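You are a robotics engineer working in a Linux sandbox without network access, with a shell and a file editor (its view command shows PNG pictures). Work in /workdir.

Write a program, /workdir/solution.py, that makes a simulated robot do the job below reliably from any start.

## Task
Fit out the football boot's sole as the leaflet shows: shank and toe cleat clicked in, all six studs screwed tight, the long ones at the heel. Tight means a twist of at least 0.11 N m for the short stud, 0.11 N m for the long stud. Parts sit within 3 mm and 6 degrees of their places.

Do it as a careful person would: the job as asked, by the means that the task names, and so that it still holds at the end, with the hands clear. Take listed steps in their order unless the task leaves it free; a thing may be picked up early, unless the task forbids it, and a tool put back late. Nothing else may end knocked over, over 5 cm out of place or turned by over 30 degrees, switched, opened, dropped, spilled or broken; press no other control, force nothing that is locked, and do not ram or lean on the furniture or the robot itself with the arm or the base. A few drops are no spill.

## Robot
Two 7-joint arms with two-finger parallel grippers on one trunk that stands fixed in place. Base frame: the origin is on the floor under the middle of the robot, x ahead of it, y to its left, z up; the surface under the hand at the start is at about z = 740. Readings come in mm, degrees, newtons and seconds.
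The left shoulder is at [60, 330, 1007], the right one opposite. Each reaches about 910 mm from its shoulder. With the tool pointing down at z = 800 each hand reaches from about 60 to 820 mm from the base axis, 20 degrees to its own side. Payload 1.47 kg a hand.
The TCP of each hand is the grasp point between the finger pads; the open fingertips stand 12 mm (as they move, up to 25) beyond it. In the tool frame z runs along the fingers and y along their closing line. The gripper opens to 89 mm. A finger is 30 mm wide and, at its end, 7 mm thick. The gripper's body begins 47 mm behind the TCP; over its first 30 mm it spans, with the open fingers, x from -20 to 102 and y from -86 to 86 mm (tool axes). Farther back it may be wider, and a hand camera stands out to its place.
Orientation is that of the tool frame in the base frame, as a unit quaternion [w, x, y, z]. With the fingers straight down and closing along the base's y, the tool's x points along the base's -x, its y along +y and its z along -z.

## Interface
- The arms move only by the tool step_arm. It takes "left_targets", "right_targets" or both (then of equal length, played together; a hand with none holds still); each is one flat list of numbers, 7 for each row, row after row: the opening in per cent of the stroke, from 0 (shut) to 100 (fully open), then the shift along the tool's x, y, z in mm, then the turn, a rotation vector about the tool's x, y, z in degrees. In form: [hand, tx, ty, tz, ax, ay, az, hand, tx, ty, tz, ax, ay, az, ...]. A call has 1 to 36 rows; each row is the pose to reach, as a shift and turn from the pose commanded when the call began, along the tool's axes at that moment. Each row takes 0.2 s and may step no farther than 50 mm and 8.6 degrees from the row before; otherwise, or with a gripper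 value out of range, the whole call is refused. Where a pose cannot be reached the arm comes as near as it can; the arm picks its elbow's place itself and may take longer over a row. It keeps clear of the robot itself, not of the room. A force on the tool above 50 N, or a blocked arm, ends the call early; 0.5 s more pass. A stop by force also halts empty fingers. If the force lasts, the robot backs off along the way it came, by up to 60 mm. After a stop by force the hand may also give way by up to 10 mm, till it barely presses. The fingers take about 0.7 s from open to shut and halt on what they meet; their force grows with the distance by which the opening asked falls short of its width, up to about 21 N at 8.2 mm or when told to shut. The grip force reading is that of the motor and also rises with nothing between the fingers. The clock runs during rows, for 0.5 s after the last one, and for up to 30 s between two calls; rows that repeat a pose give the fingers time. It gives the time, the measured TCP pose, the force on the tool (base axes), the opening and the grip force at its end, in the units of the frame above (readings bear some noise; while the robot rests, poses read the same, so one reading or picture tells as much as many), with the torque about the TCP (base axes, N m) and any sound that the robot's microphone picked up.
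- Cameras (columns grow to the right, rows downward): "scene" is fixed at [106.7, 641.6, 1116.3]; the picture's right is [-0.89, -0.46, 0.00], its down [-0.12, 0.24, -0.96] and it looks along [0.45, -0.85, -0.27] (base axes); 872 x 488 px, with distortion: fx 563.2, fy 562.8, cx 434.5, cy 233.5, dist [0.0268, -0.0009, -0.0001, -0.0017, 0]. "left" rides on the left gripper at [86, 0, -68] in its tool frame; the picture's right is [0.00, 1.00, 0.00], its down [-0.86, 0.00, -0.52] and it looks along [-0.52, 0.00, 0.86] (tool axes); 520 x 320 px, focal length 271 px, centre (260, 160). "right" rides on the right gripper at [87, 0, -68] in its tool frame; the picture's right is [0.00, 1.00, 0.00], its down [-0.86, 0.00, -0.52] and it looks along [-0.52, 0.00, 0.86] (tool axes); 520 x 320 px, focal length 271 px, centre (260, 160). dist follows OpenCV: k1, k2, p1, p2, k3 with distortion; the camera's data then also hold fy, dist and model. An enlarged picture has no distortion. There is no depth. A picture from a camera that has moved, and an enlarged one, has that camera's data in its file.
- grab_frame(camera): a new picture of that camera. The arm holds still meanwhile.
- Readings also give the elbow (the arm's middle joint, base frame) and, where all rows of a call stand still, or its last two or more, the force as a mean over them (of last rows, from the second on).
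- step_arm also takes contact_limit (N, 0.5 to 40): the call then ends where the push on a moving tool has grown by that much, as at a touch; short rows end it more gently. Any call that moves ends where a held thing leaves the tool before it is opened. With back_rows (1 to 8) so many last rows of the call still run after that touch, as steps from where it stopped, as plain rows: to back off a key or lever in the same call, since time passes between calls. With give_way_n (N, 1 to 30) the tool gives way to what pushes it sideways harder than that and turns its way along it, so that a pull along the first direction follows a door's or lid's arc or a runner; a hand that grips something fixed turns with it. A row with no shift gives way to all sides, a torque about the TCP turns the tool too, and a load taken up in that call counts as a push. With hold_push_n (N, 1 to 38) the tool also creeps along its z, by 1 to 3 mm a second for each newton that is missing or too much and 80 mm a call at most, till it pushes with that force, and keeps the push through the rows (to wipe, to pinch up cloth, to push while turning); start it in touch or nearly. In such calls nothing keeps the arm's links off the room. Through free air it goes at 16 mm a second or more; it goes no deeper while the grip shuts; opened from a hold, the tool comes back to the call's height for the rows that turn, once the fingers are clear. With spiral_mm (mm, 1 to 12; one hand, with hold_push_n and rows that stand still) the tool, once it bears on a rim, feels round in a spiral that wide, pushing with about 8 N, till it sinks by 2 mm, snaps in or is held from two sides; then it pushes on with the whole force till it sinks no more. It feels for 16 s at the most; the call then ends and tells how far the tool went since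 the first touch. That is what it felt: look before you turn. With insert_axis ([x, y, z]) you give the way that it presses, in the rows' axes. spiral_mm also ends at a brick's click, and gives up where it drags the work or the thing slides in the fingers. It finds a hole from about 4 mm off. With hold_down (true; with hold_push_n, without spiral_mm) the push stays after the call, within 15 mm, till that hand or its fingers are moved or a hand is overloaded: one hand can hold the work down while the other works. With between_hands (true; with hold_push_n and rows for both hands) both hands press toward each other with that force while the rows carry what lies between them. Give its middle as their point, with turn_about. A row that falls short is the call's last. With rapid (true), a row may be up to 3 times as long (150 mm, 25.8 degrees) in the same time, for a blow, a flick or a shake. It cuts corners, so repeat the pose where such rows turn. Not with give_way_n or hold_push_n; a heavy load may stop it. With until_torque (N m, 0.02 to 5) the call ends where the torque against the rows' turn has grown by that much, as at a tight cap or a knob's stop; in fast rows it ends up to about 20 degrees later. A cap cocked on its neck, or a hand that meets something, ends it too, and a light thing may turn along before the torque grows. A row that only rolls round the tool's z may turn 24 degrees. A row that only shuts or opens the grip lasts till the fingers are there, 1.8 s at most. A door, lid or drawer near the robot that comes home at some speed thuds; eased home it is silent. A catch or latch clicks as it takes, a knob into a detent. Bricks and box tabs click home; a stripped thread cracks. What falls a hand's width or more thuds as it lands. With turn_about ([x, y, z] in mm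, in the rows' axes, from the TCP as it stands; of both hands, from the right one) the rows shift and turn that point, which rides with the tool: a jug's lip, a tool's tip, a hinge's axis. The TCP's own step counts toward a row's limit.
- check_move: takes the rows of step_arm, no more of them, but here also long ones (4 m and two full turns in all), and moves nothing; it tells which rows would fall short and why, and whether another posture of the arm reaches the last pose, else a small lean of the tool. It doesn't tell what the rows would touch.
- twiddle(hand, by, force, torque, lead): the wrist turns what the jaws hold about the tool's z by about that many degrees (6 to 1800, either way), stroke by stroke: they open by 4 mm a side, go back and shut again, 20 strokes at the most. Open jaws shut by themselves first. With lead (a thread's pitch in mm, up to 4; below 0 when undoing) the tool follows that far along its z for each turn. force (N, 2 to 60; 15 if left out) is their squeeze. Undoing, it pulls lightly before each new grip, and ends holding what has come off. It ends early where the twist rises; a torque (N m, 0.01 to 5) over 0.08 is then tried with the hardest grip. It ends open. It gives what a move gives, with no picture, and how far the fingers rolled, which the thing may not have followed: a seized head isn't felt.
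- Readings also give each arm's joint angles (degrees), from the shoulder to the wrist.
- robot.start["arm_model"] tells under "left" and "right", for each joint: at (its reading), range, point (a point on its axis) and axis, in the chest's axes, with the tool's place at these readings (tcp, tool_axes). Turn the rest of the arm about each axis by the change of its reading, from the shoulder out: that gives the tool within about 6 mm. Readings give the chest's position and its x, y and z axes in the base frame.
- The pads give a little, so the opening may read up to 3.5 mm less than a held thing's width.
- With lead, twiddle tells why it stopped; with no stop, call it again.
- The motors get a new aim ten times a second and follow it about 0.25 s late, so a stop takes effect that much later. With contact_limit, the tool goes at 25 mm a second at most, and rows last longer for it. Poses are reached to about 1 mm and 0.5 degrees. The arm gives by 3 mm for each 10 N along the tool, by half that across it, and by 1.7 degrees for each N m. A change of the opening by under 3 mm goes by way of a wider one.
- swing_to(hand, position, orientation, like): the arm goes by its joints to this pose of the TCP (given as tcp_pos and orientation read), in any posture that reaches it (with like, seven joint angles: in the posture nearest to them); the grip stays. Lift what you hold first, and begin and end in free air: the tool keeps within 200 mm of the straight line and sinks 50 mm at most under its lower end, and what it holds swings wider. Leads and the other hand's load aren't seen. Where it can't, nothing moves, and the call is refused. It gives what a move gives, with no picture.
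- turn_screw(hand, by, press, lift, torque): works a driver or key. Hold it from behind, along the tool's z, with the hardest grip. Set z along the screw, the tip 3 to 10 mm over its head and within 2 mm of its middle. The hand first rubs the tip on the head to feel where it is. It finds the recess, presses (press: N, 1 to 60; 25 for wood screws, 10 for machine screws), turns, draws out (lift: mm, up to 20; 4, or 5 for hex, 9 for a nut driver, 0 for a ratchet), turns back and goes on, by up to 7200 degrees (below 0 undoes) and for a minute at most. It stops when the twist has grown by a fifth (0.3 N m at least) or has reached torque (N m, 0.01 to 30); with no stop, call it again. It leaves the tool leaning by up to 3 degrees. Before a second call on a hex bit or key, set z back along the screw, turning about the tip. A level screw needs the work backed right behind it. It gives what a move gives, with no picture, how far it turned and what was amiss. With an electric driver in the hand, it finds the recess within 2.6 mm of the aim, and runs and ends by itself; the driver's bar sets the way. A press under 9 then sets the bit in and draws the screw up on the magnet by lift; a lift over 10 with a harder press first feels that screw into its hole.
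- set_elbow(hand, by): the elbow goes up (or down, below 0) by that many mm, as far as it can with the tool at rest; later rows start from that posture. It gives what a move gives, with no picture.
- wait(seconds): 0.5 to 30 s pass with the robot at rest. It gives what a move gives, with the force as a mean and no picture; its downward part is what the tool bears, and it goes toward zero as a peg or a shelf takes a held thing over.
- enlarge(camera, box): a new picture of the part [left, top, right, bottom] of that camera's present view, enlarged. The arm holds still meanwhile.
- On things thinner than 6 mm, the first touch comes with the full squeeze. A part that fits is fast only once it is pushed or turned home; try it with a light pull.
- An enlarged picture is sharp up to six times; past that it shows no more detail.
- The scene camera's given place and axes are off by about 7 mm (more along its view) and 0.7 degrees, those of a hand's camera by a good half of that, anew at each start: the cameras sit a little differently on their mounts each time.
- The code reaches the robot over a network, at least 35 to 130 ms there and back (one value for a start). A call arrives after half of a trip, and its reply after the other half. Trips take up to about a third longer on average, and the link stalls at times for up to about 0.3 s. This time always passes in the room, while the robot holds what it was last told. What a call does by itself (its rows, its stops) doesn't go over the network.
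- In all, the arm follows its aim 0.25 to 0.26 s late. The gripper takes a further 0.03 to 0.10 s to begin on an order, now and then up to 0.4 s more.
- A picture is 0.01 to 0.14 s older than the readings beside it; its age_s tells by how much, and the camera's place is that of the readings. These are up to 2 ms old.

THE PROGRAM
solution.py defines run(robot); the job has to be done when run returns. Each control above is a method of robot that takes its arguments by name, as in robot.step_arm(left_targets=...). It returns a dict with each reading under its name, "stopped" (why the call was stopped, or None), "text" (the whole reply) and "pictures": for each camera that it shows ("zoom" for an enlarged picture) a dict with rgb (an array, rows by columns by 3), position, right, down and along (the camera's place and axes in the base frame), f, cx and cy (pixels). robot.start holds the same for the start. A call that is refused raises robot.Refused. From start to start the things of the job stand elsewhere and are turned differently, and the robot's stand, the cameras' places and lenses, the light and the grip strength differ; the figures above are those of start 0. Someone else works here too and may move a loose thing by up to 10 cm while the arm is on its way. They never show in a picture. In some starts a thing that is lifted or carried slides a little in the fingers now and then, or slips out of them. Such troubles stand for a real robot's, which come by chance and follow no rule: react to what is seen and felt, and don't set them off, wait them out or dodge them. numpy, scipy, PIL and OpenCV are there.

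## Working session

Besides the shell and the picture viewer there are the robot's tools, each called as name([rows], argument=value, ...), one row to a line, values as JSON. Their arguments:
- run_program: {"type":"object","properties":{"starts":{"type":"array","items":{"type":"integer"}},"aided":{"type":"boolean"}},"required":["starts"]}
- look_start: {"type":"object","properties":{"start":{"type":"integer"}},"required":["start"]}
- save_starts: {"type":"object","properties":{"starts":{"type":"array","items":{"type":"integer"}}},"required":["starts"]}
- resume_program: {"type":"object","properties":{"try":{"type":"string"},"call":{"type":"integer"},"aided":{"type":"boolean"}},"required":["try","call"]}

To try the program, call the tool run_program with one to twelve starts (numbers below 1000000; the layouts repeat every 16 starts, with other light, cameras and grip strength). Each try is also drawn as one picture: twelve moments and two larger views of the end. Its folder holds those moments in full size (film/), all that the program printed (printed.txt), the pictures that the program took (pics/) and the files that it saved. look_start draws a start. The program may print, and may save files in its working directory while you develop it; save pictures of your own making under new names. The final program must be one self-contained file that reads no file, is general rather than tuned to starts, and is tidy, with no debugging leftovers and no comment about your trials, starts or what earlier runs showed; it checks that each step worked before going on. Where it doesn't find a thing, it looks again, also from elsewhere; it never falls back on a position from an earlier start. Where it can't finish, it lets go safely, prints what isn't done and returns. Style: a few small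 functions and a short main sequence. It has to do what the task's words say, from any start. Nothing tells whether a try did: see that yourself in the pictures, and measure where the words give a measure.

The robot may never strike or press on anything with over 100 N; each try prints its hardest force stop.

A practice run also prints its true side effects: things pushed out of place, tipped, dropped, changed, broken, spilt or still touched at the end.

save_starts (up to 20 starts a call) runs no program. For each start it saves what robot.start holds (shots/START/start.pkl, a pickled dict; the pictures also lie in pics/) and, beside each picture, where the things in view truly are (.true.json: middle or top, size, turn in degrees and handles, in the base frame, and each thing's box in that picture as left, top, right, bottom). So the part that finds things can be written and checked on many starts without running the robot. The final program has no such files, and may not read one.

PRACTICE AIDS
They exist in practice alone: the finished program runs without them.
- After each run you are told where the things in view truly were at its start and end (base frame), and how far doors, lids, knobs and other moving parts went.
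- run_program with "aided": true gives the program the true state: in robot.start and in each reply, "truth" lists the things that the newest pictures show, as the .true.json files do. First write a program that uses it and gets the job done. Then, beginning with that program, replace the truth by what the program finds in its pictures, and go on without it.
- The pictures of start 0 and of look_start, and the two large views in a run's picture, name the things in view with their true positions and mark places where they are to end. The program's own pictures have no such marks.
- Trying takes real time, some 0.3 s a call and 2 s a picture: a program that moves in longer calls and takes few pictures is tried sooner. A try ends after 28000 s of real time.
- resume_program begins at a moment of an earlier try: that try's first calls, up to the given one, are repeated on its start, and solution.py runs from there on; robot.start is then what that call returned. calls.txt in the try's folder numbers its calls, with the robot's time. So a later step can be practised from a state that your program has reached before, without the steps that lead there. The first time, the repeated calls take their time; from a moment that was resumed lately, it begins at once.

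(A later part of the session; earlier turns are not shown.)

```bash
cd /workdir && cat dev/src/e_*.py dev/src/f_*.py dev/src/g_*.py
```

```text
# ---------------------------------------------------------------- finding the boot, and how the cameras sit

def brass_spots(view, level):
    """The middles, in pixels, of the brass patches that are the size of a post at this level."""
    light = view.light.mean(2)
    red, blue = np.moveaxis(view.tint - np.median(view.tint[light >= np.percentile(light, 85)], axis=0), -1, 0)
    brass = cv2.morphologyEx(((blue < -0.3) & (red > -0.05) & (red < 0.5)).astype(np.uint8), cv2.MORPH_CLOSE, np.ones((3, 3)))
    for contour in cv2.findContours(brass, cv2.RETR_EXTERNAL, cv2.CHAIN_APPROX_NONE)[0]:
        moments = cv2.moments(cv2.convexHull(contour))
        if moments["m00"] > 12 and contour.min() > 0 and (contour < np.subtract(light.shape[::-1], 1)).all():
            middle = np.array([moments["m10"], moments["m01"]]) / moments["m00"]
            if 50 < (moments["m00"] + len(contour)) / view.pixels_per_mm(view.on_level(middle, level)) ** 2 < 280:
                yield middle


def match_posts(view):
    """The boot's rough pose, the posts seen and their pixels; None unless five or more show."""
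    level = TABLE + POSTS[0, 2]
    pixels = np.array(list(brass_spots(view, level))).reshape(-1, 2)
    spots, matches = view.on_level(pixels, level), []
    for (toe, heel), (front, back) in itertools.product(itertools.permutations(spots, 2), (POSTS[[0, 5]], POSTS[[1, 4]])):
        if abs(norm(heel - toe) / norm(back - front) - 1) < 0.12:
            boot = shift((toe + heel) / 2) @ turn(Z * (heading(heel - toe) - heading(back - front))) @ shift(-(front + back) / 2)
            gaps = norm(apply(boot, POSTS)[:, None] - spots)
            seen = gaps.min(1) < 10
            if seen.sum() >= 5:
                matches.append((np.minimum(gaps.min(1), 10).sum(), boot, POSTS[seen], pixels[gaps.argmin(1)[seen]]))
    return min(matches, key=first)[1:] if matches else None


def find_boot(arms):
    for (x, y), arm in itertools.product([(520, 0), (620, 0), (420, 0), (520, 200), (520, -200)], arms):
        with suppress(Failed):
            arm.aim(np.array([x, y, TABLE + SOLE]), -60, 300)
            match = match_posts(arm.picture())
            if match:
                return match[0]
    raise Failed("the boot was not found")


def sightings_of_posts(arm, boot):
    """Views of the posts from five sides, each with the posts and their pixels."""
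    middle, sightings = apply(boot, POSTS[[0, 5]].mean(0)), []
    for roll, lean in ((-130, 0), (-70, 25), (0, 0), (50, 0), (110, 25), (25, 15), (-40, 10), (-100, 10)):
        with suppress(Failed):
            arm.aim(middle, roll, 200, lean)
            view = arm.close_up(apply(boot, box((-48, 48), (-48, 130), (SOLE,))))
            match = match_posts(view)
            if match:
                sightings.append((view, *match[1:]))
        if len(sightings) == 5:
            break
    if len(sightings) < 3:
        raise Failed(f"the {arm.side} camera could not be calibrated")
    return sightings


def calibrate(arms, rough):
    """Fits the boot's pose and both cameras' mounts to the posts, and returns the boot's pose."""
    sightings = [sightings_of_posts(arm, rough) for arm in arms]
    spread = np.array([4, 4, 7, 0.4, 0.4, 0.4] * 2 + [50, 50, 0.12, 20])

    def boot_for(changes):
        return shift(changes[12:15]) @ rough @ turn(Z * changes[15])

    def misfits(changes):
        errors = [0.15 * changes / spread]
        for arm, seen, change in zip(arms, sightings, changes[:12].reshape(2, 6)):
            arm.mount = CAMERA_MOUNT @ shift(change[:3]) @ turn(change[3:])
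            for view, posts, pixels in seen:
                view.mount, posts = arm.mount, apply(boot_for(changes), posts)
                errors.append((view.pixels(posts) - pixels).ravel() / view.pixels_per_mm(posts[0]))
        return np.concatenate(errors)

    best = least_squares(misfits, np.zeros(16), loss="soft_l1", f_scale=0.25).x
    if np.median(abs(misfits(best))) > 0.6:
        raise Failed("the views of the boot disagree")
    return boot_for(best)


# ---------------------------------------------------------------- what lies on the table

CELL = 4
ON_THE_LEVEL = np.diag([1, 1, 1, 4, 4, 4])[[0, 1, 5]]
ANY_WAY = np.diag([1, 1, 1, 4, 4, 4])
GOOD_MATCH, FAIR_MATCH = 0.42, 0.36


@dataclass(eq=False)
class Part:
    kind: Kind
    pose: np.ndarray
    score: float = 0

    @property
    def corners(self):
        return apply(self.pose, self.kind.corners)

    @property
    def tilt(self):
        return tilt_of(self.pose[:3, 2])


class Bench:
    """The boot, the leaflet, the bare table and the parts, as last seen."""

    def __init__(self, boot):
        self.boot, self.level = boot, boot[2, 3]
        self.loose, self.fitted, self.tried_grasps = [], [], []
        self.leaflet, self.rounds = [], itertools.count()
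        self.cells = place(boot) + box(range(-360, 360, CELL), range(-500, 600, CELL), (0,)).reshape(720 // CELL, -1, 3)
        self.bare = np.zeros(self.cells.shape[:2], bool)
        self.supports = [(column(body)[:-1] @ inverse(boot), self.level + body[:, 2].max()) for body in SUPPORTS]

    def level_under(self, point):
        return [self.level, *[level for planes, level in self.supports if outside(planes, point) < 0]][-1]

    def levels_along(self, view, point, span):
        """The places on the camera's ray through this point where a part could rest."""
        pixel = view.pixels(point)
        levels = {level for planes, level in self.supports if outside(planes, view.on_level(pixel, level + 8)) < span / 2}
        return [view.on_level(pixel, level + 8) - Z * 8 for level in {self.level, *levels} if abs(level + 8 - point[2]) < 40]

    def obstacles(self, part):
        """The planes of everything that the gripper must keep off when it handles this part, the nearest first."""
        others = [other for other in self.loose + self.fitted if other is not part]
        bodies = [np.array([[0, 0, 2, -2 * self.level]]), *self.leaflet,
                  *[column(body) @ inverse(self.boot) for body in FIXTURES],
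                  *[column(other.corners, heading(other.pose[:3, 0])) for other in others]]
        return sorted(bodies, key=lambda planes: outside(planes, place(part.pose) - Z * 10))

    def missing(self):
        """The kinds of which fewer have been found than the leaflet shows."""
        known = [part.kind for part in self.loose + self.fitted]
        return [kind for kind in KINDS if known.count(kind) < [step[0] for step in STEPS].count(kind)]

    def loose_ones(self, kind):
        return [part for part in self.loose if part.kind is kind]

    def note(self, part):
        self.loose = [other for other in self.loose if norm(place(other.pose) - place(part.pose)) > 12] + [part]

    def find_leaflet(self):
        """Puts the leaflet where the bare table behind the boot ends along a line of its width."""
        strip = box((-16, -6, 10, 30), range(-200, 201, 20), (0,))
        places = place(self.boot) + box(range(80, 280, CELL), range(-260, 340, 10), (0,))
        found = []
        for yaw in range(-14, 15, 2):
            cells = (places[:, None] + apply(turn(Z * yaw), strip) - self.cells[0, 0]) / CELL
            scores = map_coordinates(self.bare * 1.0, [cells[..., 0], cells[..., 1]], order=0) @ -np.sign(strip[:, 0])
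            found.append((scores.max() * 2 / len(strip), shift(places[scores.argmax()]) @ turn(Z * yaw)))
        score, pose = max(found, key=first)
        self.leaflet = [faces(apply(pose, LEAFLET))] if score > 0.4 else []

    def open_spots(self, arms, point):
        """A few roomy places on the table, not too far from the point, that are easy to reach."""
        room = cv2.distanceTransform(np.pad(self.bare, 1).astype(np.uint8), cv2.DIST_L2, 5)[1:-1, 1:-1] * CELL
        cells, room = self.cells[::5, ::5].reshape(-1, 3), room[::5, ::5].ravel()
        for part in self.loose:
            room = np.minimum(room, norm(cells - place(part.pose)) - part.kind.radius)
        reaches = np.array([norm((cells - arm.shoulder)[:, :2]) for arm in arms])
        excess = [75 - room, norm(cells - point), 130 - outside(self.supports[-1][0], cells),
                  reaches.max(0) - 620, abs(reaches.min(0) - 440) - 120]
        costs = np.where(room < 30, np.inf, [8, 0.25, 3, 0.5, 3] @ np.maximum(excess, 0))
        spots = []
        while len(spots) < 4 and costs.min() < np.inf:
            spots.append(cells[costs.argmin()])
            costs[norm(cells - spots[-1]) < 130] = np.inf
        return spots


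def colour_match(view, colours, part):
    """The share of the part's outline that has its colour, or lacks it where a stripe or a hole should show."""
    facing = apply(inverse(part.pose), place(view.camera))[2] > 10
    marks = view.silhouette([apply(part.pose, mark) for mark in part.kind.marks if facing])
    whole = view.silhouette([part.corners])
    unhidden = whole & ~view.silhouette(view.fingers)
    return (colours[part.kind.colour] != marks)[unhidden].sum() / max(unhidden.sum(), 0.45 * whole.sum(), 1)


def identify(bench, arm, kinds, point, span):
    """The part of one of these kinds that a close look shows within span of the point, or None."""
    view = arm.close_up_round(point, max(kind.radius for kind in kinds) + span * 0.7)
    colours, found = view.colours(arm.table_tint), []
    for kind, spot in itertools.product(kinds, bench.levels_along(view, point, span)):
        height = spot[2] - bench.level
        for tilt in kind.tilts:
            period = 360 if tilt % 180 else kind.period
            poses = [kind.resting(spot, yaw, tilt) for yaw in np.arange(0, period, 85 / kind.radius)]
            score, pose = best_fit(kind.solid, poses, view, grid(span), ANY_WAY if height > SOLE / 2 else ON_THE_LEVEL)
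            part = Part(kind, pose, score)
            colour = colour_match(view, colours, part)
            if score > GOOD_MATCH and colour > 0.7 and abs(bench.level_under(place(pose)) - spot[2]) < 1:
                # A stud on its head passes for an upright one more easily than the other way round.
                bias = 0.07 if kind.screws and tilt == 180 else -0.04 * (tilt > 0)
                found.append((score + 0.25 * colour - 0.015 * height + bias, part))
    return max(found, key=first)[1] if found else None


def scan(bench, arm, least=0.45):
    """Takes a wide picture, notes the bare table in it and looks closely at whatever may be a missing part."""
    view = arm.picture()
    hidden = view.silhouette([*view.fingers, apply(bench.boot, BOOT)])
    stands = view.silhouette([apply(bench.boot, body) for body in (STAND, RACK)])
    if arm.table_tint is None:
        around = view.silhouette([apply(bench.boot, box((-130, 110), (-120, 300), (0,)))])
        arm.table_tint = np.median(view.tint[around & ~hidden & ~stands], axis=0)
    colours = view.colours(arm.table_tint)
    table = cv2.morphologyEx(colours.pop("table").astype(np.uint8), cv2.MORPH_OPEN, np.ones((7, 7))) > 0
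    bench.bare |= view.sample((table & ~hidden & ~stands).astype(np.uint8), bench.cells) > 0
    sole = view.silhouette([apply(bench.boot, BOOT[1::2])]) & ~view.silhouette(view.fingers)
    posts = view.silhouette([apply(bench.boot, prism(6, -3, 4) + post) for post in POSTS])
    clear = share(hidden & ~sole | posts, 9) < 0.01
    grounded = share((table | stands) & ~hidden | sole, 51) > 0.35
    vivid = {name: share(colours[name], 11) for name in ("orange", "red", "blue")}
    for column, row in view.knots(clear & grounded & (share(sum(colours.values()) > 0, 11) > 0.6), least):
        known = view.silhouette([part.corners for part in bench.loose + bench.fitted])
        hues = [name for name, shares in vivid.items() if shares[row, column] > 0.15]
        kinds = [kind for kind in bench.missing() if (kind.colour in hues if hues else kind.colour not in vivid)]
        point = view.on_level([column, row], bench.level + 8 + SOLE * sole[row, column])
        if kinds and share(known, 7)[row, column] < 0.01 and view.pixels_per_mm(point) > 0.5:
            part = identify(bench, arm, kinds, point, round(max(kind.radius for kind in kinds) / 2 + 11))
            if part:
                bench.note(part)


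def viewpoints(bench, arms):
    """Arm, target and wrist roll of a round of views that cover the table; no two rounds are alike."""
    number = next(bench.rounds)
    spread, twist = 1 + 0.6 * (0.618 * number % 1), 75 * np.sin(2 * number)
    return [(arm, place(bench.boot) + [x * spread, 40 + arm.sign * y * spread, 0], np.clip(roll + twist, -130, 130))
            for arm in arms for x, y, roll in ((90, 0, 50), (90, 250, 0), (-110, 250, -60), (-120, 0, -120))]


def survey(bench, arms):
    for arm, target, roll in viewpoints(bench, arms):
        with suppress(Failed):
            arm.aim(target, roll, 340)
            scan(bench, arm)
    bench.find_leaflet()


def hunt(bench, arms, kind, last_seen):
    """Looks round, from where a part was last seen outwards, and tells whether one of this kind is then known."""
    below = np.array([*last_seen[:2], bench.level])
    views = [(0.45, (min(arms, key=lambda arm: norm(below - arm.shoulder) - 200 * arm.other.parked), below, 0))]
    for least in (0.45, 0.38, 0.32, 0.32):
        views += [(least, view) for view in sorted(viewpoints(bench, arms), key=lambda view: norm(view[1] - below))]
    for least, (arm, target, roll) in views:
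        with suppress(Failed):
            arm.aim(target, roll, 340)
            scan(bench, arm, least)
        if bench.loose_ones(kind):
            return True
    return False

# ---------------------------------------------------------------- choosing how to move a part

PITCHES = (0, -10, 10, -20, 20, -30, 30, -39, 39)


@dataclass
class Move:
    """An arm takes a part at the tool pose grasp, and puts it at the pose target."""
    arm: Arm
    part: Part
    grasp: np.ndarray
    width: float
    opening: float
    target: np.ndarray
    cost: float

    @property
    def held(self):
        return inverse(self.grasp) @ self.part.pose

    @property
    def release(self):
        return self.target @ inverse(self.held)


def room_round(planes, tool, points):
    """How far these points of the tool stay from a convex body."""
    return (planes @ tool @ points).max(0).min()


def crowding(obstacles, tool, width, opening):
    """What it costs to have the gripper this near to things as it shuts or opens; inf if it would touch them."""
    points, room = gripper_skin(round(width), round(opening)), np.inf
    for planes in obstacles:
        room = min(room, room_round(planes, tool, points))
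        if room < 1.2:
            return np.inf
    return max(4 - room, 0)


def square_frames(part):
    """Poses at the part's middle whose y axes are the lines along which fingers shut squarely on it."""
    if part.tilt < 20:
        return [part.pose @ turn(Z * yaw) for yaw in range(0, 360, part.kind.period)]
    middle = np.array([*part.pose[:2, 3], max(part.pose[2, 3], part.corners[:, 2].min() + 7.5)])
    return [shift(middle) @ turn(Z * (heading(part.pose[:3, 0]) + yaw)) for yaw in (90, 270)]


def any_frames(part):
    """The same, and others that turn the part in the fingers, lean farther or sideways, or take it by one end."""
    for yaw in range(0, 360, 15):
        if part.kind.screws or yaw % 90 in (0, 15, 75):
            frame = square_frames(part)[0] @ turn(Z * yaw)
            end = apply(inverse(frame), part.corners)[:, 0].max() - 14
            for along, roll, pitch in itertools.product((0, -end, end) if end > 5 else (0,), (0, -8, 8, -16, 16), (0, -15, 15)):
                yield frame @ shift(X * along) @ turn(X * roll) @ turn(Y * pitch)


def grasps(bench, arms, part, frames):
    """Cost, arm, tool pose and width of the ways to shut the fingers on the part, cheapest first."""
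    options = []
    for frame, pitch, arm in itertools.product(frames, PITCHES, arms):
        across = apply(inverse(frame), part.corners)[:, 1]
        width = np.ptp(across)
        middle = frame @ turn(Y * (180 + pitch)) @ shift([0, across.min() + width / 2, -fingertip(width)])
        cost = (arm.strain(middle) + abs(frame[2, 1]) * 10 + norm(place(frame) - place(part.pose)) / 8
                + 0.5 * (not near(arm.tool, middle, 120, 15))
                + 3 * sum(near(middle, tried, 25, 14) for tried in bench.tried_grasps))
        if cost < np.inf:
            options += [(cost + abs(aside) / 8 + abs(depth - 3.5) / 6 + 1.5 * (depth < 3), arm, middle @ shift([aside, 0, depth]), width)
                        for aside in (0, -4, 4, -8, 8, -11, 11) for depth in (2, 3, 4.5, 6, 7.5)]
    return sorted(options, key=first)


def best_move(bench, arms, part, frames, targets, surcharge=lambda target: 0):
    """The cheapest way to take the part and put it at one of the targets, or None."""
    obstacles, best, tries = bench.obstacles(part), None, 0
    for cost, arm, grasp, width in grasps(bench, arms, part, frames):
        if best and (cost > best.cost or tries > 40):
            break
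        if crowding(obstacles, grasp, width, width + 7) == np.inf:
            continue
        extra, opening = min((crowding(obstacles, grasp, width, width + margin) + 8 / margin, width + margin) for margin in (14, 7))
        tries += bool(best)
        tools = [target @ inverse(part.pose) @ grasp for target in targets]
        for strain, index in sorted((arm.strain(tool), index) for index, tool in enumerate(tools)):
            total = cost + extra + strain
            if total >= (best.cost if best else np.inf):
                break
            total += crowding(obstacles, tools[index], width, width + 5)
            if total < (best.cost if best else np.inf):
                total += surcharge(index)
            if total < (best.cost if best else np.inf):
                best = Move(arm, part, grasp, width, opening, targets[index], total)
    return best


def direct_move(bench, arms, part, goal):
    """A move straight to the part's place on the sole, or None. The bridge is held aside, to clear the shank's end."""
    if part.tilt < 60:
        frames = [frame @ shift(X * along) for frame in square_frames(part) for along in ((-7, 7) if part.kind is BRIDGE else (0,))]
        turns = range(0, 360, 30 if part.kind.screws else 180)
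        return best_move(bench, arms, part, frames, [goal @ turn(Z * yaw) for yaw in turns])


def relay_move(bench, arms, part, goal, frames, tilt, drop=0):
    """A move to an open spot, where the part is let go at this tilt and this far over the table; or None."""
    kind, side = part.kind, 1 if part.pose[2, 1] > 0 else -1
    targets = [kind.resting(spot + Z * drop, yaw, side * tilt)
               for spot in bench.open_spots(arms, place(part.pose)) for yaw in range(0, 360, 30)]

    @lru_cache
    def cost_from_there(index):
        if tilt > (60 if kind.screws else 20):
            return 0
        onward = direct_move(bench, arms, Part(kind, targets[index]), goal)
        return onward.cost if onward else 30

    return best_move(bench, arms, part, frames, targets, cost_from_there)


def raising_move(bench, arms, part, goal):
    """A move that brings a fallen part nearer to upright, or None."""
    if part.tilt > 60:
        tilt = 112 if part.tilt > 130 else 41 if part.kind.screws else 24
        moves = (relay_move(bench, arms, part, goal, square_frames(part), tilt, drop) for drop in (0, 6, 12))
        return next(filter(None, moves), None)


def clearing_move(bench, arms, part, goal):
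    """A move out of a tight place with whatever grip can be had there, or None."""
    return relay_move(bench, arms, part, goal, any_frames(part), part.tilt)
```

```bash
cd /workdir && cat dev/src/h_*.py dev/dev_suffix.py
```

```text
# ---------------------------------------------------------------- handling the parts

ATTEMPTS = 16


def plan(bench, arms, kind, goal):
    """The cheapest move that brings a part of this kind to the goal, or else nearer to that. The sole is cleared first."""
    parts = [part for part in bench.loose_ones(kind) if part.pose[2, 3] > bench.level + SOLE] or bench.loose_ones(kind)
    for planner in (direct_move, raising_move, clearing_move):
        moves = list(filter(None, (planner(bench, arms, part, goal) for part in parts)))
        if moves:
            return min(moves, key=lambda move: move.cost)
    bench.loose = [part for part in bench.loose if part.kind is not kind]
    raise Failed(f"the fingers cannot get at the {kind.name}")


def look_for(bench, arm, kind, pose):
    """Notes how the part that should be about at this pose lies now, looking from other sides if need be."""
    for roll in (None, 0, 90, -90):
        with suppress(Failed):
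            if roll is not None:
                arm.aim(place(pose), roll, 200)
            part = identify(bench, arm, [kind], place(pose), 15)
            if part:
                bench.note(part)
                return part
    raise Failed(f"the {kind.name} is not where it was expected")


def approach(bench, arms, kind, goal):
    """Brings a hand over a part, and returns a move that rests on a fresh look by that hand."""
    move = plan(bench, arms, kind, goal)
    for _ in range(4):
        arm, hover = move.arm, backed(move.grasp, HOVER)
        arm.travel(hover, move.opening)
        bench.loose.remove(move.part)
        part = look_for(bench, arm, kind, move.part.pose)
        move = plan(bench, arms, kind, goal)
        if move.part is part and move.arm is arm and near(hover, backed(move.grasp, HOVER), 20, 15):
            return move
    raise Failed(f"the looks at the {kind.name} disagree")


def pick_up(bench, move):
    """Takes the part and lifts it, gently at first in case it is fast."""
    arm = move.arm
    arm.travel(backed(move.grasp, HOVER), move.opening)
    arm.settle(backed(move.grasp, 24))
    bench.loose.remove(move.part)
    bench.tried_grasps.append(move.grasp)
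    if arm.feel(move.grasp, 4, 3):
        raise Failed(f"the fingers met something over the {move.part.kind.name}")
    arm.aimed = move.grasp
    arm.grip(0)
    arm.last_grasp = move.grasp = move.grasp @ shift(place(inverse(move.grasp) @ arm.tool) * [1, 0, 1])
    narrowest = min(move.width, np.ptp(move.part.kind.corners[:, 1]))
    if not narrowest - 3.5 < arm.gap < move.width + 3.5 or arm.feel(backed(arm.aimed, 12), 15, 3):
        arm.grip(move.opening)
        raise Failed(f"the {move.part.kind.name} did not come up")
    arm.rise(HOVER - 12, 15)


def carry(bench, move):
    """Takes the held part to just over its target, no higher than things on the way require, so that it cannot fall far."""
    arm, goal, obstacles = move.arm, shift(Z * 22) @ move.release, bench.obstacles(move.part)
    corners = apply(move.held, move.part.kind.corners)
    points = np.hstack([gripper_skin(round(move.width), round(move.width)), np.c_[corners, np.ones(len(corners))].T])

    def lowest_clear(tool):
        return next((z for z in np.arange(bench.level + 85, CRUISE, 15)
                     if all(room_round(planes, at_height(tool, z), points) > 35 for planes in obstacles)), CRUISE)

    path = [arm.aimed, *arm.path_to(goal, 15)]
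    rows = np.arange(len(path))
    heights = ([lowest_clear(tool) for tool in path] - 30 * abs(rows - rows[:, None])).max(1)
    arm.go(at_height(path[0], heights[0]))
    if arm.play(list(map(at_height, path, heights))):
        arm.go(goal)
    else:
        arm.travel(goal, 0)


def pose_in_hand(move):
    """How the part sits in the fingers now: it may have slid, tipped or rolled between the pads."""
    arm, kind = move.arm, move.part.kind
    if not arm.holds_something():
        raise Failed(f"the {kind.name} slipped out")
    rolled = turn(Z * 30 * (kind.screws and abs(arm.gap - move.width) > 1.6))
    pose, (x, y, z) = arm.tool @ move.held @ rolled, arm.tool[:3, :3].T
    view = arm.close_up_round(place(pose), kind.radius + 12)
    poses = [nudged(pose, np.r_[z * depth, y * pitch]) for depth in range(-9, 10, 3) for pitch in range(-24, 25, 8)]
    freedoms = np.array([np.r_[x, 0, 0, 0], np.r_[z, 0, 0, 0], np.r_[0, 0, 0, 4 * y]])
    score, seen = best_fit(kind.solid, poses, view, np.arange(-12, 13)[:, None] * x, freedoms)
    across = norm(view.pixels(place(seen)) - view.pixels(place(pose))) / view.pixels_per_mm(place(pose))
    slid = across > 2.2 or norm(rotvec(seen @ inverse(pose))) > (8 if kind.screws else 4)
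    return inverse(arm.tool) @ seen @ inverse(rolled) if score > FAIR_MATCH and slid else move.held


def lower(arm, tool, force):
    """Creeps down to this pose of the tool, or a little past it, until something bears."""
    arm.settle(shift(Z * 12) @ tool)
    arm.feel(shift(Z * -8) @ tool, force, 1)


def let_go(arm):
    """Eases off, so that no push flicks the part away, then opens a little and lifts clear."""
    for _ in range(2):
        force = arm.reply[f"{arm.side}_force"] @ arm.tool[:3, :3]
        if norm(force) > 5:
            arm.follow([arm.aimed @ shift(0.8 * force * GIVE)] * 2)
    arm.grip(arm.gap + 5)
    arm.rise(HOVER, 15)


def put_down(arm, tool):
    lower(arm, tool, 3)
    let_go(arm)


def put_in(bench, move):
    """Sets the held part on the sole, and feels it into place unless it has plainly gone home."""
    arm, kind = move.arm, move.part.kind
    tool = move.target @ inverse(pose_in_hand(move))
    cost = arm.strain(tool) + crowding(bench.obstacles(move.part), shift(Z) @ tool, move.width, move.width + 5)
    if cost == np.inf and not near(tool, move.release, 3, 4):
        raise Failed(f"the {kind.name} has moved too far in the fingers")
    lower(arm, tool, 6)
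    home = arm.heard("snap") if kind.clicks else not kind.screws and arm.tool[2, 3] < tool[2, 3] + 2.5
    if not home and arm.holds_something():
        arm.follow([arm.aimed] * 3, hold_push_n=14 if kind.clicks else 10, spiral_mm=4, insert_axis=(-arm.tool[2, :3]).tolist())
        home = not kind.clicks or arm.heard("snap") or arm.tool[2, 3] < tool[2, 3] + 0.5
    let_go(arm)
    if not home:
        raise Failed(f"the {kind.name} did not go in")


def on_the_sole(arm, kind, *places):
    """The part that a close look shows at one of these poses, or None."""
    view = arm.close_up_round(place(places[0]), kind.radius + 10)
    for pose in places:
        poses = [pose @ turn(Z * yaw) for yaw in (range(0, 60, 8) if kind.screws else (-4, 0, 4))]
        score, seen = best_fit(kind.solid, poses, view, grid(6), ON_THE_LEVEL)
        if score > GOOD_MATCH and norm(place(seen) - place(pose)) < 1.6:
            return Part(kind, shift(place(pose) - place(seen)) @ seen, score)


def bring(bench, arms, kind, goal):
    """Moves a part once. Returns it if it is then at the goal, and None if it was put down to be taken anew."""
    move = approach(bench, arms, kind, goal)
    pick_up(bench, move)
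    carry(bench, move)
    if norm(place(move.target) - place(goal)) > 1:
        put_down(move.arm, move.release)
        look_for(bench, move.arm, kind, move.target)
        return None
    put_in(bench, move)
    part = on_the_sole(move.arm, kind, goal)
    if not part:
        raise Failed(f"the {kind.name} does not sit in its place")
    return part


def tighten(arms, stud, home):
    """Screws a stud down, and tells whether it came to withstand the torque."""
    def grasp_at(yaw, turned=0):
        # Any higher and the fingers ride up the stud's cone; any lower and they sweep against the shank.
        thread_left = np.clip(thread - turned * PITCH / 360, 0, 2.3)
        return shift(place(home) + Z * (thread_left - 0.3 + fingertip(17))) @ pointing_down(yaw)

    thread = stud.pose[2, 3] - home[2, 3]
    grasps_round = [(arm, grasp_at(heading(stud.pose[:3, 0]) + yaw)) for arm in arms for yaw in range(0, 360, 60)]
    arm, tool = min(grasps_round, key=lambda grasp: grasp[0].strain(grasp[1]) + 3 * grasp[0].parked)
    arm.travel(backed(tool, HOVER), 26)
    turned = stops = 0
    for _ in range(6):
        arm.settle(tool)
        stopped = arm.read(arm.call("twiddle", hand=arm.side, by=540, lead=PITCH, torque=TIGHT))
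        if stopped and "rose to the torque" not in stopped:
            arm.grip(32)
            raise Failed(f"the fingers lost the {stud.kind.name}")
        turned, stops = turned + arm.reply["fingers rolled"], stops + 1 if stopped else 0
        tool = grasp_at(lean_and_yaw(arm.tool)[1], turned)
        if stops > (turned < LEAST_TURN):
            break
    arm.rise(HOVER, 15)
    if stops and turned < LEAST_TURN and not on_the_sole(arm, stud.kind, home):
        raise Failed(f"the {stud.kind.name} jammed before it was down")
    if stops:
        stud.pose = shift(place(home)) @ turn(Z * lean_and_yaw(tool)[1])
    return stops > 0


def stand_back(arms):
    """Puts back what a hand still holds and takes both arms aside. Returns where the work was broken off."""
    arm = min(arms, key=lambda arm: arm.parked)
    if arm.holds_something():
        arm.park()
        with suppress(Failed):
            arm.travel(shift(Z * 22) @ arm.last_grasp, 0)
            put_down(arm, arm.last_grasp)
    broken_off = place(arm.tool)
    for arm in arms:
        arm.park()
    return broken_off


def already_there(bench, arms, kind, home, goal):
    """The part if a look shows it in its place after all. One that is askew there, or has to click, is noted as loose."""
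    arm = min(arms, key=lambda arm: norm(place(goal) - arm.shoulder))
    with suppress(Failed):
        arm.aim(place(goal), 0, 170)
        part = on_the_sole(arm, kind, goal, home)
        if part and not kind.clicks:
            return Part(kind, shift(place(home) - place(part.pose)) @ part.pose)
        part = part or identify(bench, arm, [kind], place(goal), 12)
        if part:
            bench.note(part)
    return None


def do_step(bench, arms, kind, spot, yaw):
    """Fits one part and returns it, looking and trying anew after each mishap."""
    home = bench.boot @ shift(spot + Z * kind.grip_height) @ turn(Z * yaw)
    goal = shift(Z * (STUD_SET - STUD_HOME) * kind.screws) @ home
    part, last_seen, bench.tried_grasps = None, place(goal), []
    for _ in range(ATTEMPTS):
        if not part and kind in bench.missing() and not hunt(bench, arms, kind, last_seen):
            raise Failed(f"no {kind.name} was found")
        try:
            part = part or bring(bench, arms, kind, goal)
            if part and (not kind.screws or tighten(arms, part, home)):
                return part
            if part:
                bench.note(part)
            part = None
        except Failed as trouble:
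            print(f"Trying again: {trouble}.")
            last_seen = stand_back(arms)
            part = already_there(bench, arms, kind, home, goal)
    raise Failed(f"the {kind.name} could not be fitted")


def popped_out(bench, arms):
    """The steps to do again because their parts were heard to pop out during a later one."""
    clicked = [part for part in bench.fitted if part.kind.clicks]
    popped = {min(clicked, key=lambda part: norm(place(part.pose) - spot)) for arm in arms for spot in arm.pops}
    popped.discard(bench.fitted[-1])
    for arm in arms:
        arm.pops.clear()
    for part in popped:
        bench.fitted.remove(part)
        bench.note(part)
    return [step for step in STEPS if step[0] in [part.kind for part in popped]]


def run(robot):
    arms = left, right = Arm(robot, "left"), Arm(robot, "right")
    left.other, right.other = right, left
    to_do = STEPS
    try:
        bench = Bench(calibrate(arms, find_boot(arms)))
        survey(bench, arms)
        while to_do:
            bench.fitted.append(do_step(bench, arms, *to_do[0]))
            to_do = popped_out(bench, arms) + to_do[1:]
    except Failed as trouble:
        print(f"Stopped, as {trouble}. Not done: {', '.join(kind.name for kind, *_ in to_do)}.")
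    stand_back(arms)


# ======== dev only
import pickle, time, json, traceback, os
np.set_printoptions(precision=1, suppress=True, linewidth=200)
LOG = open('log.txt', 'w'); ST = dict(n=0, truth=[], clock=0, pic=None, t0=time.time(), views={})
def L(*a): print(f"[{ST['n']} {ST['clock']:.0f}s]", *a, file=LOG, flush=True)
def pp(p): return f"{place(p)} y{heading(p[:3,0]):.0f} t{tilt_of(p[:3,2]):.0f}"
def tr(kind, point):
    T = [t for t in ST['truth'] if kind.name in t['name']]
    if not T: return ''
    t = min(T, key=lambda t: norm(np.array(t['centre']) - point))
    return f"| true {t['centre']} y{t['yaw']:.0f} t{t['tilt']:.0f}"
_call = Arm.call
def call(self, control, **k):
    ST['n'] += 1
    try: r = _call(self, control, **k)
    except Failed as e: L('REFUSED', str(e)[:300]); raise
    ST['clock'] = r.get('clock', ST['clock'])
    if r.get('pictures'): ST['truth'] = r.get('truth', [])
    extra = [l[:230] for l in r['text'].split('\n') if control not in ('enlarge', 'grab_frame', 'set_elbow') and not l.startswith(('left_', 'right_', 'clock', 'chest', 'left joints', 'right joints', 'stops so'))]
    if extra: L('   ', self.side, control, {a: b for a, b in k.items() if 'targets' not in a and a != 'insert_axis'}, r[self.side + '_tcp_pos'], 'F', r[self.side + '_force'], 'gap', r[self.side + '_finger_gap'], extra)
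    return r
Arm.call = call
_cu = Arm.close_up
def keep(v, arm):
    v.n = ST['n']; ST['pic'] = v
    cv2.imwrite(f'v{v.n}.png', v.rgb[..., ::-1])
    pickle.dump(dict(f=v.focal, cx=v.centre[0], cy=v.centre[1], tool=v.tool, mount=v.mount, gap=arm.gap, side=arm.side, truth=ST['truth'], tint=arm.table_tint), open(f'v{v.n}.pkl', 'wb'))
    return v
Arm.close_up = lambda self, points: keep(_cu(self, points), self)
_pic = Arm.picture
Arm.picture = lambda self: keep(_pic(self), self)
_bf = best_fit
def best_fit(*a):
    r = _bf(*a); ST.setdefault('fits', []).append(r); return r
def wrap(name, after):
    f = globals()[name]
    def g(*a, **k):
        ST['fits'] = []; t = time.process_time()
        try: r = f(*a, **k)
        except Failed as e:
            if not hasattr(e, 'told'): L(name, 'FAILED:', e)
            e.told = 1; raise
        try: after(r, time.process_time() - t, *a, **k)
        except Exception: traceback.print_exc(file=LOG)
        return r
    globals()[name] = g
def rec(tag, **k): pickle.dump(k, open(f"{tag}{ST['n']}.pkl", 'wb'))
def a_cal(r, t, arms, rough): L('boot', pp(r), [(place(inverse(CAMERA_MOUNT) @ a.mount), rotvec(inverse(CAMERA_MOUNT) @ a.mount)) for a in arms]); rec('boot', boot=r)
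def a_id(r, t, bench, arm, kinds, point, span):
    L('  identify', [k.name for k in kinds] if not r else '', point, f'-> {r.kind.name} {r.score:.2f} {pp(r.pose)} {tr(r.kind, place(r.pose))}' if r else f"-> none best {max([f[0] for f in ST['fits']] or [0]):.2f} {tr(kinds[0], point)}", f'{t:.0f}s')
    rec('id', kinds=[k.name for k in kinds], point=point, span=span, found=r and (r.kind.name, r.pose, r.score))
def a_plan(m, t, bench, arms, kind, goal):
    tl = m.target @ inverse(m.held); h = place(m.held)
    L(f'  plan {kind.name} at {pp(m.part.pose)} {m.arm.side} cost {m.cost:.1f} tilt {tilt_of(-m.grasp[:3,2]):.0f}->{tilt_of(-tl[:3,2]):.0f} roll {m.arm.wrist_angles(m.grasp).round()}->{m.arm.wrist_angles(tl).round()} side {-h[0]:.0f} depth {fingertip(m.width)-h[2]:.1f} w {m.width:.1f}/{m.opening:.0f} to {pp(m.target)} {t:.0f}s')
def a_hand(r, t, move):
    arm, kind, held = move.arm, move.part.kind, move.held
    s, seen = ST['fits'][-1]; d = inverse(arm.tool) @ seen
    L(f"  in hand {kind.name} score {s:.2f} slide {place(d) - place(held)} pitch {rotvec(d @ inverse(held))[1]:.1f} gap {arm.gap} used {not np.allclose(r, held)} expected {pp(arm.tool @ held)} {tr(kind, place(seen))}")
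    rec('hand', kind=kind.name, held=held, seen=d); ST['tool'] = move.target @ inverse(r)
def a_sole(r, t, arm, kind, *places):
    s, seen = ST['fits'][-1]; pose = places[len(ST['fits']) - 1]
    L(f"  on sole {kind.name} {bool(r)} score {s:.2f} off {place(seen) - place(pose)} yaw {rotvec(seen @ inverse(pose))[2]:.1f} {tr(kind, place(seen))}"); rec('sole', kind=kind.name, pose=pose, seen=seen)
def a_survey(r, t, bench, arms):
    L('survey missing', [k.name for k in bench.missing()], 'leaflet', bool(bench.leaflet)); cv2.imwrite('bare.png', bench.bare.astype(np.uint8) * 255)
wrap('calibrate', a_cal); wrap('identify', a_id); wrap('plan', a_plan); wrap('pose_in_hand', a_hand); wrap('on_the_sole', a_sole); wrap('survey', a_survey)
wrap('lower', lambda r, t, arm, tool, force: L(f'  lowered, off {place(arm.tool) - place(tool)}'))
for _n in ('carry', 'put_in', 'put_down', 'tighten', 'approach'): wrap(_n, lambda *a: None)
wrap('pick_up', lambda r, t, bench, move: L(f'  picked gap {move.arm.gap} of {move.width:.1f}'))
wrap('hunt', lambda r, t, *a: L('  hunt', r))
wrap('do_step', lambda r, t, bench, arms, kind, spot, yaw: L('DONE', kind.name, f"real {time.time() - ST['t0']:.0f}"))

_travel = Arm.travel
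def travel(self, goal, opening):
    try: _travel(self, goal, opening)
    finally: print(ST['n'], self.side, place(self.tool), 'tilt %.0f' % tilt_of(-self.tool[:3, 2]), np.round(self.reply[self.side + '_joint angles']), np.round(self.reply[self.side + '_elbow']), file=JL, flush=True)
JL = open('joints.txt', 'w'); Arm.travel = travel
```

```bash
cd /workdir && cat dev/t40.py; echo ------; cat dev/t56.py; echo -----; cat dev/t42.py; echo ----; cat dev/sm.py; cat dev/lg.sh; ls runs | tail -30
```

```text
from t23 import *
RUNS={**{s:f'/workdir/runs/013_start{s}' for s in (0,1,2,6,9,10,12)},**{s:f'/workdir/runs/016_start{s}' for s in (3,4,5,7,8,11,13,14,15)}}
def world(s):
    d=RUNS[s]; r,arms,b=setup(s); b=Bench(rboot(d)); b.bare=cv2.imread(d+'/bare.png',0)>0; b.find_leaflet()
    last=[int(l[1:].split()[0]) for l in open(d+'/log.txt') if 'survey missing' in l][0]
    for n,rec in recs(d,'id'):
        if n<=last and rec['found']: b.note(Part(KN[rec['found'][0]],rec['found'][1]))
    for a in arms: a.tool=a.aimed=a.parking
    return arms,b
def goals(b):
    for k,xyz,yaw in STEPS:
        home=b.boot@shift(xyz+Z*k.grip_height)@turn(Z*yaw); yield k,home,shift(Z*(STUD_SET-STUD_HOME)*k.screws)@home
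def chain(b,arms,part,goal):
    out=[]; k=part.kind; b.loose.append(part)
    for n in range(6):
        for pl in PLANNERS:
            m=pl(b,arms,part,goal)
            if m: break
        b.loose.remove(part)
        if not m: return out+[None]
        out.append((pl.__name__[:3],m))
        if pl is direct_move: return out
        part=Part(k,k.resting(np.array([*place(m.target)[:2],b.level]),heading(m.target[:3,0]),min(k.tilts,key=lambda x:abs(x-tilt_of(m.target[:3,2]))))); b.loose.append(part)
    b.loose.remove(part); return out+[None]
PLANNERS=[globals()[n] for n in ('direct_move','raising_move','clearing_move','shoving_move') if n in globals()]
def show(c): return ' '.join('NONE' if x is None else f"{x[0]}:{x[1].arm.side[0]}{x[1].cost:.1f}t{tilt_of(-x[1].grasp[:3,2]):.0f}>{tilt_of(-x[1].release[:3,2]):.0f}" for x in c)
if __name__=='__main__':
  for s in map(int,sys.argv[1:]):
    arms,b=world(s); print('layout',s,len(b.loose),bool(b.leaflet),flush=True)
    for k,home,goal in goals(b):
        if not b.loose_ones(k): print('  missing',k.name); continue
        part=b.loose_ones(k)[0]; b.loose.remove(part); t0=time.time(); c=chain(b,arms,part,goal)
        if c[-1] is None or len(c)>1: print(f'  {k.name} t{part.tilt:.0f} {place(part.pose).round()}',show(c),[place(x[1].target)[:2].round() for x in c[:-1]],f'{time.time()-t0:.0f}s',flush=True)
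        b.fitted.append(Part(k,home))
------
# Monte Carlo: whole chains for toppled parts at their own places; variants of open_spots
from t40 import *
def spots2(self, arms, point):
    room = cv2.distanceTransform(np.pad(self.bare, 1).astype(np.uint8), cv2.DIST_L2, 5)[1:-1, 1:-1] * CELL
    cells, room = self.cells[::5, ::5].reshape(-1, 3), room[::5, ::5].ravel()
    for part in self.loose:
        room = np.minimum(room, norm(cells - place(part.pose)) - part.kind.radius)
    reaches = np.array([norm((cells - arm.shoulder)[:, :2]) for arm in arms])
    costs = (np.maximum(75 - room, 0) * 8 + norm(cells - point) / 4
             + np.maximum(130 - outside(self.supports[-1][0], cells), 0) * 3
             + (np.maximum(reaches - 620, 0).sum(0) / 2 + np.maximum(abs(reaches.min(0) - 440) - 120, 0) * 3))
    costs[room < 30] = np.inf
    spots = []
    while len(spots) < 4 and costs.min() < np.inf:
        spots.append(cells[costs.argmin()])
        costs[norm(cells - spots[-1]) < 130] = np.inf
    return spots
if sys.argv[1]=='new': Bench.open_spots=spots2
res=[]
for s in (1,3,4,6,7,9,12,13):
    rng=np.random.default_rng(s); arms,b=world(s)
    for i,(k,home,goal) in enumerate(goals(b)):
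        part=b.loose_ones(k)[0]; b.loose.remove(part)
        if i in (0,1,5,8,10) and part.pose[2,3]<755:
            tilt=rng.choice([t for t in k.tilts if t>60]); q=Part(k,k.resting(np.array([*part.pose[:2,3],b.level]),rng.uniform(0,360),tilt))
            t0=time.time(); c=chain(b,arms,q,goal); ok=c[-1] is not None
            res.append((ok,len(c),sum(x[1].cost for x in c if x),time.time()-t0))
            if not ok or len(c)>3: print(s,k.name,tilt,place(q.pose).round(),show(c),flush=True)
        b.fitted.append(Part(k,home))
r=np.array(res); print(sys.argv[1],len(r),'ok',r[:,0].sum(),'mean len/cost/time',r[r[:,0]>0,1:].mean(0))
-----
# Monte Carlo: is there any collision-free grasp of a part pushed by ~75 mm?
from t40 import *
def any_grasp(b,arms,part):
    obs=b.obstacles(part)
    for name,frames in (('square',square_frames(part)),('any',any_frames(part))):
        for fr in frames:
            for cost,arm,g,w in grasps(b,arms,part,[fr]):
                if crowding(obs,g,w,w+7)<np.inf: return name
    return None
out=[]
for s in map(int,sys.argv[2:]):
    rng=np.random.default_rng(s); arms,b=world(s)
    for k,home,goal in goals(b):
        part=b.loose_ones(k)[0]; b.loose.remove(part)
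        solid=[column(body)@inverse(b.boot) for body in (STAND,RACK)]+b.leaflet+[column(p.corners,heading(p.pose[:3,0])) for p in b.loose]
        for n in range(int(sys.argv[1])):
            tilt=rng.choice(k.tilts[1:]) if k.screws and rng.random()<0.4 else 0
            yaw=heading(part.pose[:3,0])+rng.normal()*15 if not k.screws else rng.uniform(0,360)
            a=rng.uniform(0,2*np.pi); d=np.array([np.cos(a),np.sin(a),0]); ok=None
            for dist in range(int(rng.uniform(50,95)),0,-3):
                q=Part(k,k.resting(np.array([*part.pose[:2,3],b.level])+d*dist,yaw,tilt))
                pts=np.vstack([q.corners,place(q.pose)])
                if all(outside(p,pts).min()>0.5 for p in solid): ok=q; break
            if not ok: continue
            t0=time.time(); r=any_grasp(b,arms,ok); out.append((s,k.name,r,ok.pose))
            if not r: print('NONE',s,k.name,place(ok.pose).round(),'rel',(place(ok.pose)-place(b.boot))[:2].round(),'yaw %.0f tilt %.0f'%(yaw,tilt),'%.0fs'%(time.time()-t0),flush=True)
        b.fitted.append(Part(k,home))
    pickle.dump(out,open(f'mc{sys.argv[2]}.pkl','wb'))
print(len(out),{r:sum(o[2]==r for o in out) for r in ('square','any',None)})
----
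import sys,re,glob,numpy as np
# compact summary of runs: python3 sm.py 013 [starts]
for d in sorted(glob.glob(f'/workdir/runs/{sys.argv[1]}_start*'),key=lambda d:int(d.split('start')[-1])):
    s=d.split('start')[-1]
    if sys.argv[2:] and s not in sys.argv[2:]: continue
    L=open(d+'/log.txt').read().split('\n'); out=[]; done=0
    for l in L:
        n=l[1:].split(' ')[0]
        if 'DONE' in l: done+=1
        elif 'FAILED' in l and 'do_step' not in l: out.append(f"{n} {l.split('] ',1)[1][:130]}")
        elif 'in hand' in l and ('used True' in l or float(re.search(r'score (\S+)',l)[1])<0.38): out.append(f"{n} "+re.sub(r'\s+',' ',l.split('in hand')[1]).replace('.0,',',')[:170])
        elif 'on sole' in l and ('False' in l): out.append(f"{n} {l.split('] ',1)[1][:130].strip()}")
        elif 'reach' in l or 'REFUSED' in l: out.append(f"{n} {l[-150:]}")
        elif 'survey missing' in l and '[] leaflet True' not in l: out.append(l[:120])
        elif 'spiral' in l:
            m=re.search(r'first touch: (\[.*?\])',l); w=np.array(eval(m[1])) if m else np.zeros(3)
            if np.abs(w).max()>2.2 or 'sank' not in l: out.append(f"{n} spiral {w} {l[l.find('hand):')+6:][:70]}")
        elif "stopped" in l and 'step_arm' in l and 'changed by as much' not in l: out.append(f"{n} {l[l.find('stopped'):][:150]}")
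        elif 'heard' in l and 'snap' not in l: out.append(f"{n} {l[l.find('heard'):][:40]}")
    print(f'== {s}: done {done}/11, {L[-2:][0][:14]}'); 
    for o in out[:14]: print('   ',o)
    if len(out)>14: print('    ...',len(out))
#!/bin/bash
# lg.sh run start from to
awk -v a=$3 -v b=$4 '{n=substr($1,2)+0; if(n>=a&&n<=b) print}' /workdir/runs/$1_start$2/log.txt | sed -e "s/the force on the tool changed by as much as was asked.*got/CONTACT/; s/stopped in row//; s/the commanded pose is now the measured one//; s/'hand': '[a-z]*', //; s/, 'lead': 0.8, 'torque': 0.15//; s/step_arm//; s/\.0,/,/g; s/\.0\]/]/g; s/  */ /g; s/the twist at the wrist rose to the torque asked for/TORQUE/; s/it sank and bears again, or is held from two sides/SANK/; s/the [a-z]* tool went since the first touch://; s/'hold_push_n': 10, 'spiral_mm': 4/spiral/" | cut -c1-${5:-230}
017_start27
017_start3
017_start32
017_start37
017_start8
018_start11
019_start100
019_start101
019_start102
019_start103
019_start104
019_start105
019_start106
019_start107
019_start108
019_start109
019_start110
019_start111
020_start112
020_start113
020_start114
020_start115
020_start116
020_start120
020_start122
020_start123
020_start124
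020_start125
020_start126
020_start127
```

```bash
cd /workdir && ls runs/020_start125 | head; grep -n "plan\|FAILED\|in hand\|hunt\|DONE" runs/020_start125/log.txt | cut -c1-220 | head -60; cat runs/020_start125/printed.txt
```

```text
bare.png
boot28.pkl
calls.txt
film
film.png
hand113.pkl
hand189.pkl
hand87.pkl
id126.pkl
id143.pkl
22:[68 141s]   plan shank at [709.2 123.2 748.9] y159 t0 left cost 2.7 tilt 10->10 roll [ 1. 39. -4.]->[ 11.  49. -64.] side 0 depth 3.0 w 15.5/30 to [495.   -7.8 881.9] y90 t0 0s
24:[74 154s]   plan shank at [709.  123.5 748.9] y159 t0 left cost 2.2 tilt 10->10 roll [ 1. 39. -4.]->[ 11.  49. -64.] side 0 depth 3.0 w 15.5/30 to [495.   -7.8 881.9] y90 t0 0s
26:[87 176s]   in hand shank score 0.71 slide [-0.4  0.   0.8] pitch -0.7 gap 16.4 used False expected [492.8  -6.8 904. ] y90 t0 
31:[96 189s] DONE shank real 407
32:[96 189s]   plan toe cleat at [561.1 184.9 749.4] y164 t0 left cost 2.1 tilt 0->0 roll [-0. 37. -0.]->[ 0. 66. 46.] side -0 depth 3.0 w 11.7/26 to [ 490.9 -127.1  882.4] y180 t0 0s
34:[99 193s]   plan toe cleat at [561.3 184.7 749.4] y164 t0 left cost 1.6 tilt 0->0 roll [ 0. 37.  0.]->[ 0. 66. 46.] side 0 depth 3.0 w 11.7/26 to [ 490.9 -127.1  882.4] y180 t0 0s
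36:[113 215s]   in hand toe cleat score 0.67 slide [-1.4  0.   1.2] pitch -0.8 gap 12.1 used False expected [ 489.7 -127.9  904.9] y180 t0 
40:[121 226s] DONE toe cleat real 451
41:[121 226s]   plan forefoot rail at [331.9 176.4 744.9] y121 t0 right cost 4.2 tilt 0->0 roll [ 0. 42. 60.]->[ 0. 55. 60.] side 0 depth 2.0 w 20.8/35 to [517.4 -70.9 877.9] y90 t0 0s
43:[126 238s]   plan forefoot rail at [332.9 175.7 744.9] y121 t0 right cost 3.7 tilt 0->0 roll [ 0. 42. 60.]->[ 0. 55. 60.] side 0 depth 2.0 w 20.8/35 to [517.4 -70.9 877.9] y90 t0 0s
46:[137 257s] carry FAILED: the right arm was stopped: stopped in row 17 (right hand): the held thing left the tool; the commanded pose is now the measured one
50:[146 270s]   hunt True
51:[146 270s]   plan forefoot rail at [400.  -40.6 744.9] y77 t0 right cost 15.9 tilt 25->25 roll [55. 31. 49.]->[26. 46. 27.] side -11 depth 2.0 w 67.4/81 to [312.9 -90.8 744.9] y30 t0 20s
53:[149 299s]   plan forefoot rail at [398.7 -40.5 744.9] y77 t0 right cost 15.2 tilt 24->24 roll [54. 30. 51.]->[25. 45. 27.] side -11 depth 2.0 w 67.4/81 to [312.9 -90.8 744.9] y30 t0 25s
59:[173 358s]   hunt True
60:[173 358s]   plan forefoot rail at [314.3 -92.6 744.9] y31 t0 right cost 3.8 tilt 0->0 roll [ -0.  23. -12.]->[ 0. 55. 60.] side -0 depth 2.0 w 20.8/35 to [517.4 -70.9 877.9] y90 t0 0s
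62:[176 366s]   plan forefoot rail at [314.5 -92.6 744.9] y30 t0 right cost 3.3 tilt 0->0 roll [ -0.  23. -13.]->[ 0. 55. 60.] side 0 depth 2.0 w 20.8/35 to [517.4 -70.9 877.9] y90 t0 0s
64:[189 386s]   in hand forefoot rail score 0.68 slide [-0.7  0.   1.1] pitch -1.4 gap 20.7 used False expected [518.6 -70.3 898.8] y90 t0 
68:[197 398s] DONE forefoot rail real 688
70:[205 412s]   hunt True
71:[205 412s] plan FAILED: the fingers cannot get at the forefoot rail
76:[219 451s]   hunt True
77:[219 451s] plan FAILED: the fingers cannot get at the forefoot rail
82:[232 486s]   hunt True
83:[232 486s] plan FAILED: the fingers cannot get at the forefoot rail
87:[245 522s]   hunt True
88:[245 522s] plan FAILED: the fingers cannot get at the forefoot rail
93:[260 563s]   hunt True
94:[260 563s] plan FAILED: the fingers cannot get at the forefoot rail
99:[274 600s]   hunt True
100:[274 600s] plan FAILED: the fingers cannot get at the forefoot rail
104:[287 636s]   hunt True
105:[287 636s] plan FAILED: the fingers cannot get at the forefoot rail
110:[302 677s]   hunt True
111:[302 677s] plan FAILED: the fingers cannot get at the forefoot rail
116:[317 721s]   hunt True
117:[317 721s] plan FAILED: the fingers cannot get at the forefoot rail
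122:[331 762s]   hunt True
123:[331 762s] plan FAILED: the fingers cannot get at the forefoot rail
128:[345 802s]   hunt True
129:[345 802s] plan FAILED: the fingers cannot get at the forefoot rail
133:[354 836s]   hunt True
134:[354 836s] plan FAILED: the fingers cannot get at the forefoot rail
138:[362 862s]   hunt True
139:[362 862s] plan FAILED: the fingers cannot get at the forefoot rail
143:[370 890s]   hunt True
144:[370 890s] plan FAILED: the fingers cannot get at the forefoot rail
148:[378 918s]   hunt True
149:[378 918s] plan FAILED: the fingers cannot get at the forefoot rail
155:[397 968s]   hunt True
156:[397 968s] plan FAILED: the fingers cannot get at the forefoot rail
159:[403 994s] do_step FAILED: the forefoot rail could not be fitted
Trying again: the right arm was stopped: stopped in row 17 (right hand): the held thing left the tool; the commanded pose is now the measured one.
Trying again: the fingers cannot get at the forefoot rail.
Trying again: the fingers cannot get at the forefoot rail.
Trying again: the fingers cannot get at the forefoot rail.
Trying again: the fingers cannot get at the forefoot rail.
Trying again: the fingers cannot get at the forefoot rail.
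Trying again: the fingers cannot get at the forefoot rail.
Trying again: the fingers cannot get at the forefoot rail.
Trying again: the fingers cannot get at the forefoot rail.
Trying again: the fingers cannot get at the forefoot rail.
Trying again: the fingers cannot get at the forefoot rail.
Trying again: the fingers cannot get at the forefoot rail.
Trying again: the fingers cannot get at the forefoot rail.
Trying again: the fingers cannot get at the forefoot rail.
Trying again: the fingers cannot get at the forefoot rail.
Trying again: the fingers cannot get at the forefoot rail.
Trying again: the fingers cannot get at the forefoot rail.
Stopped, as the forefoot rail could not be fitted. Not done: forefoot rail, heel bridge, short stud, short stud, short stud, short stud, long stud, long stud.
```

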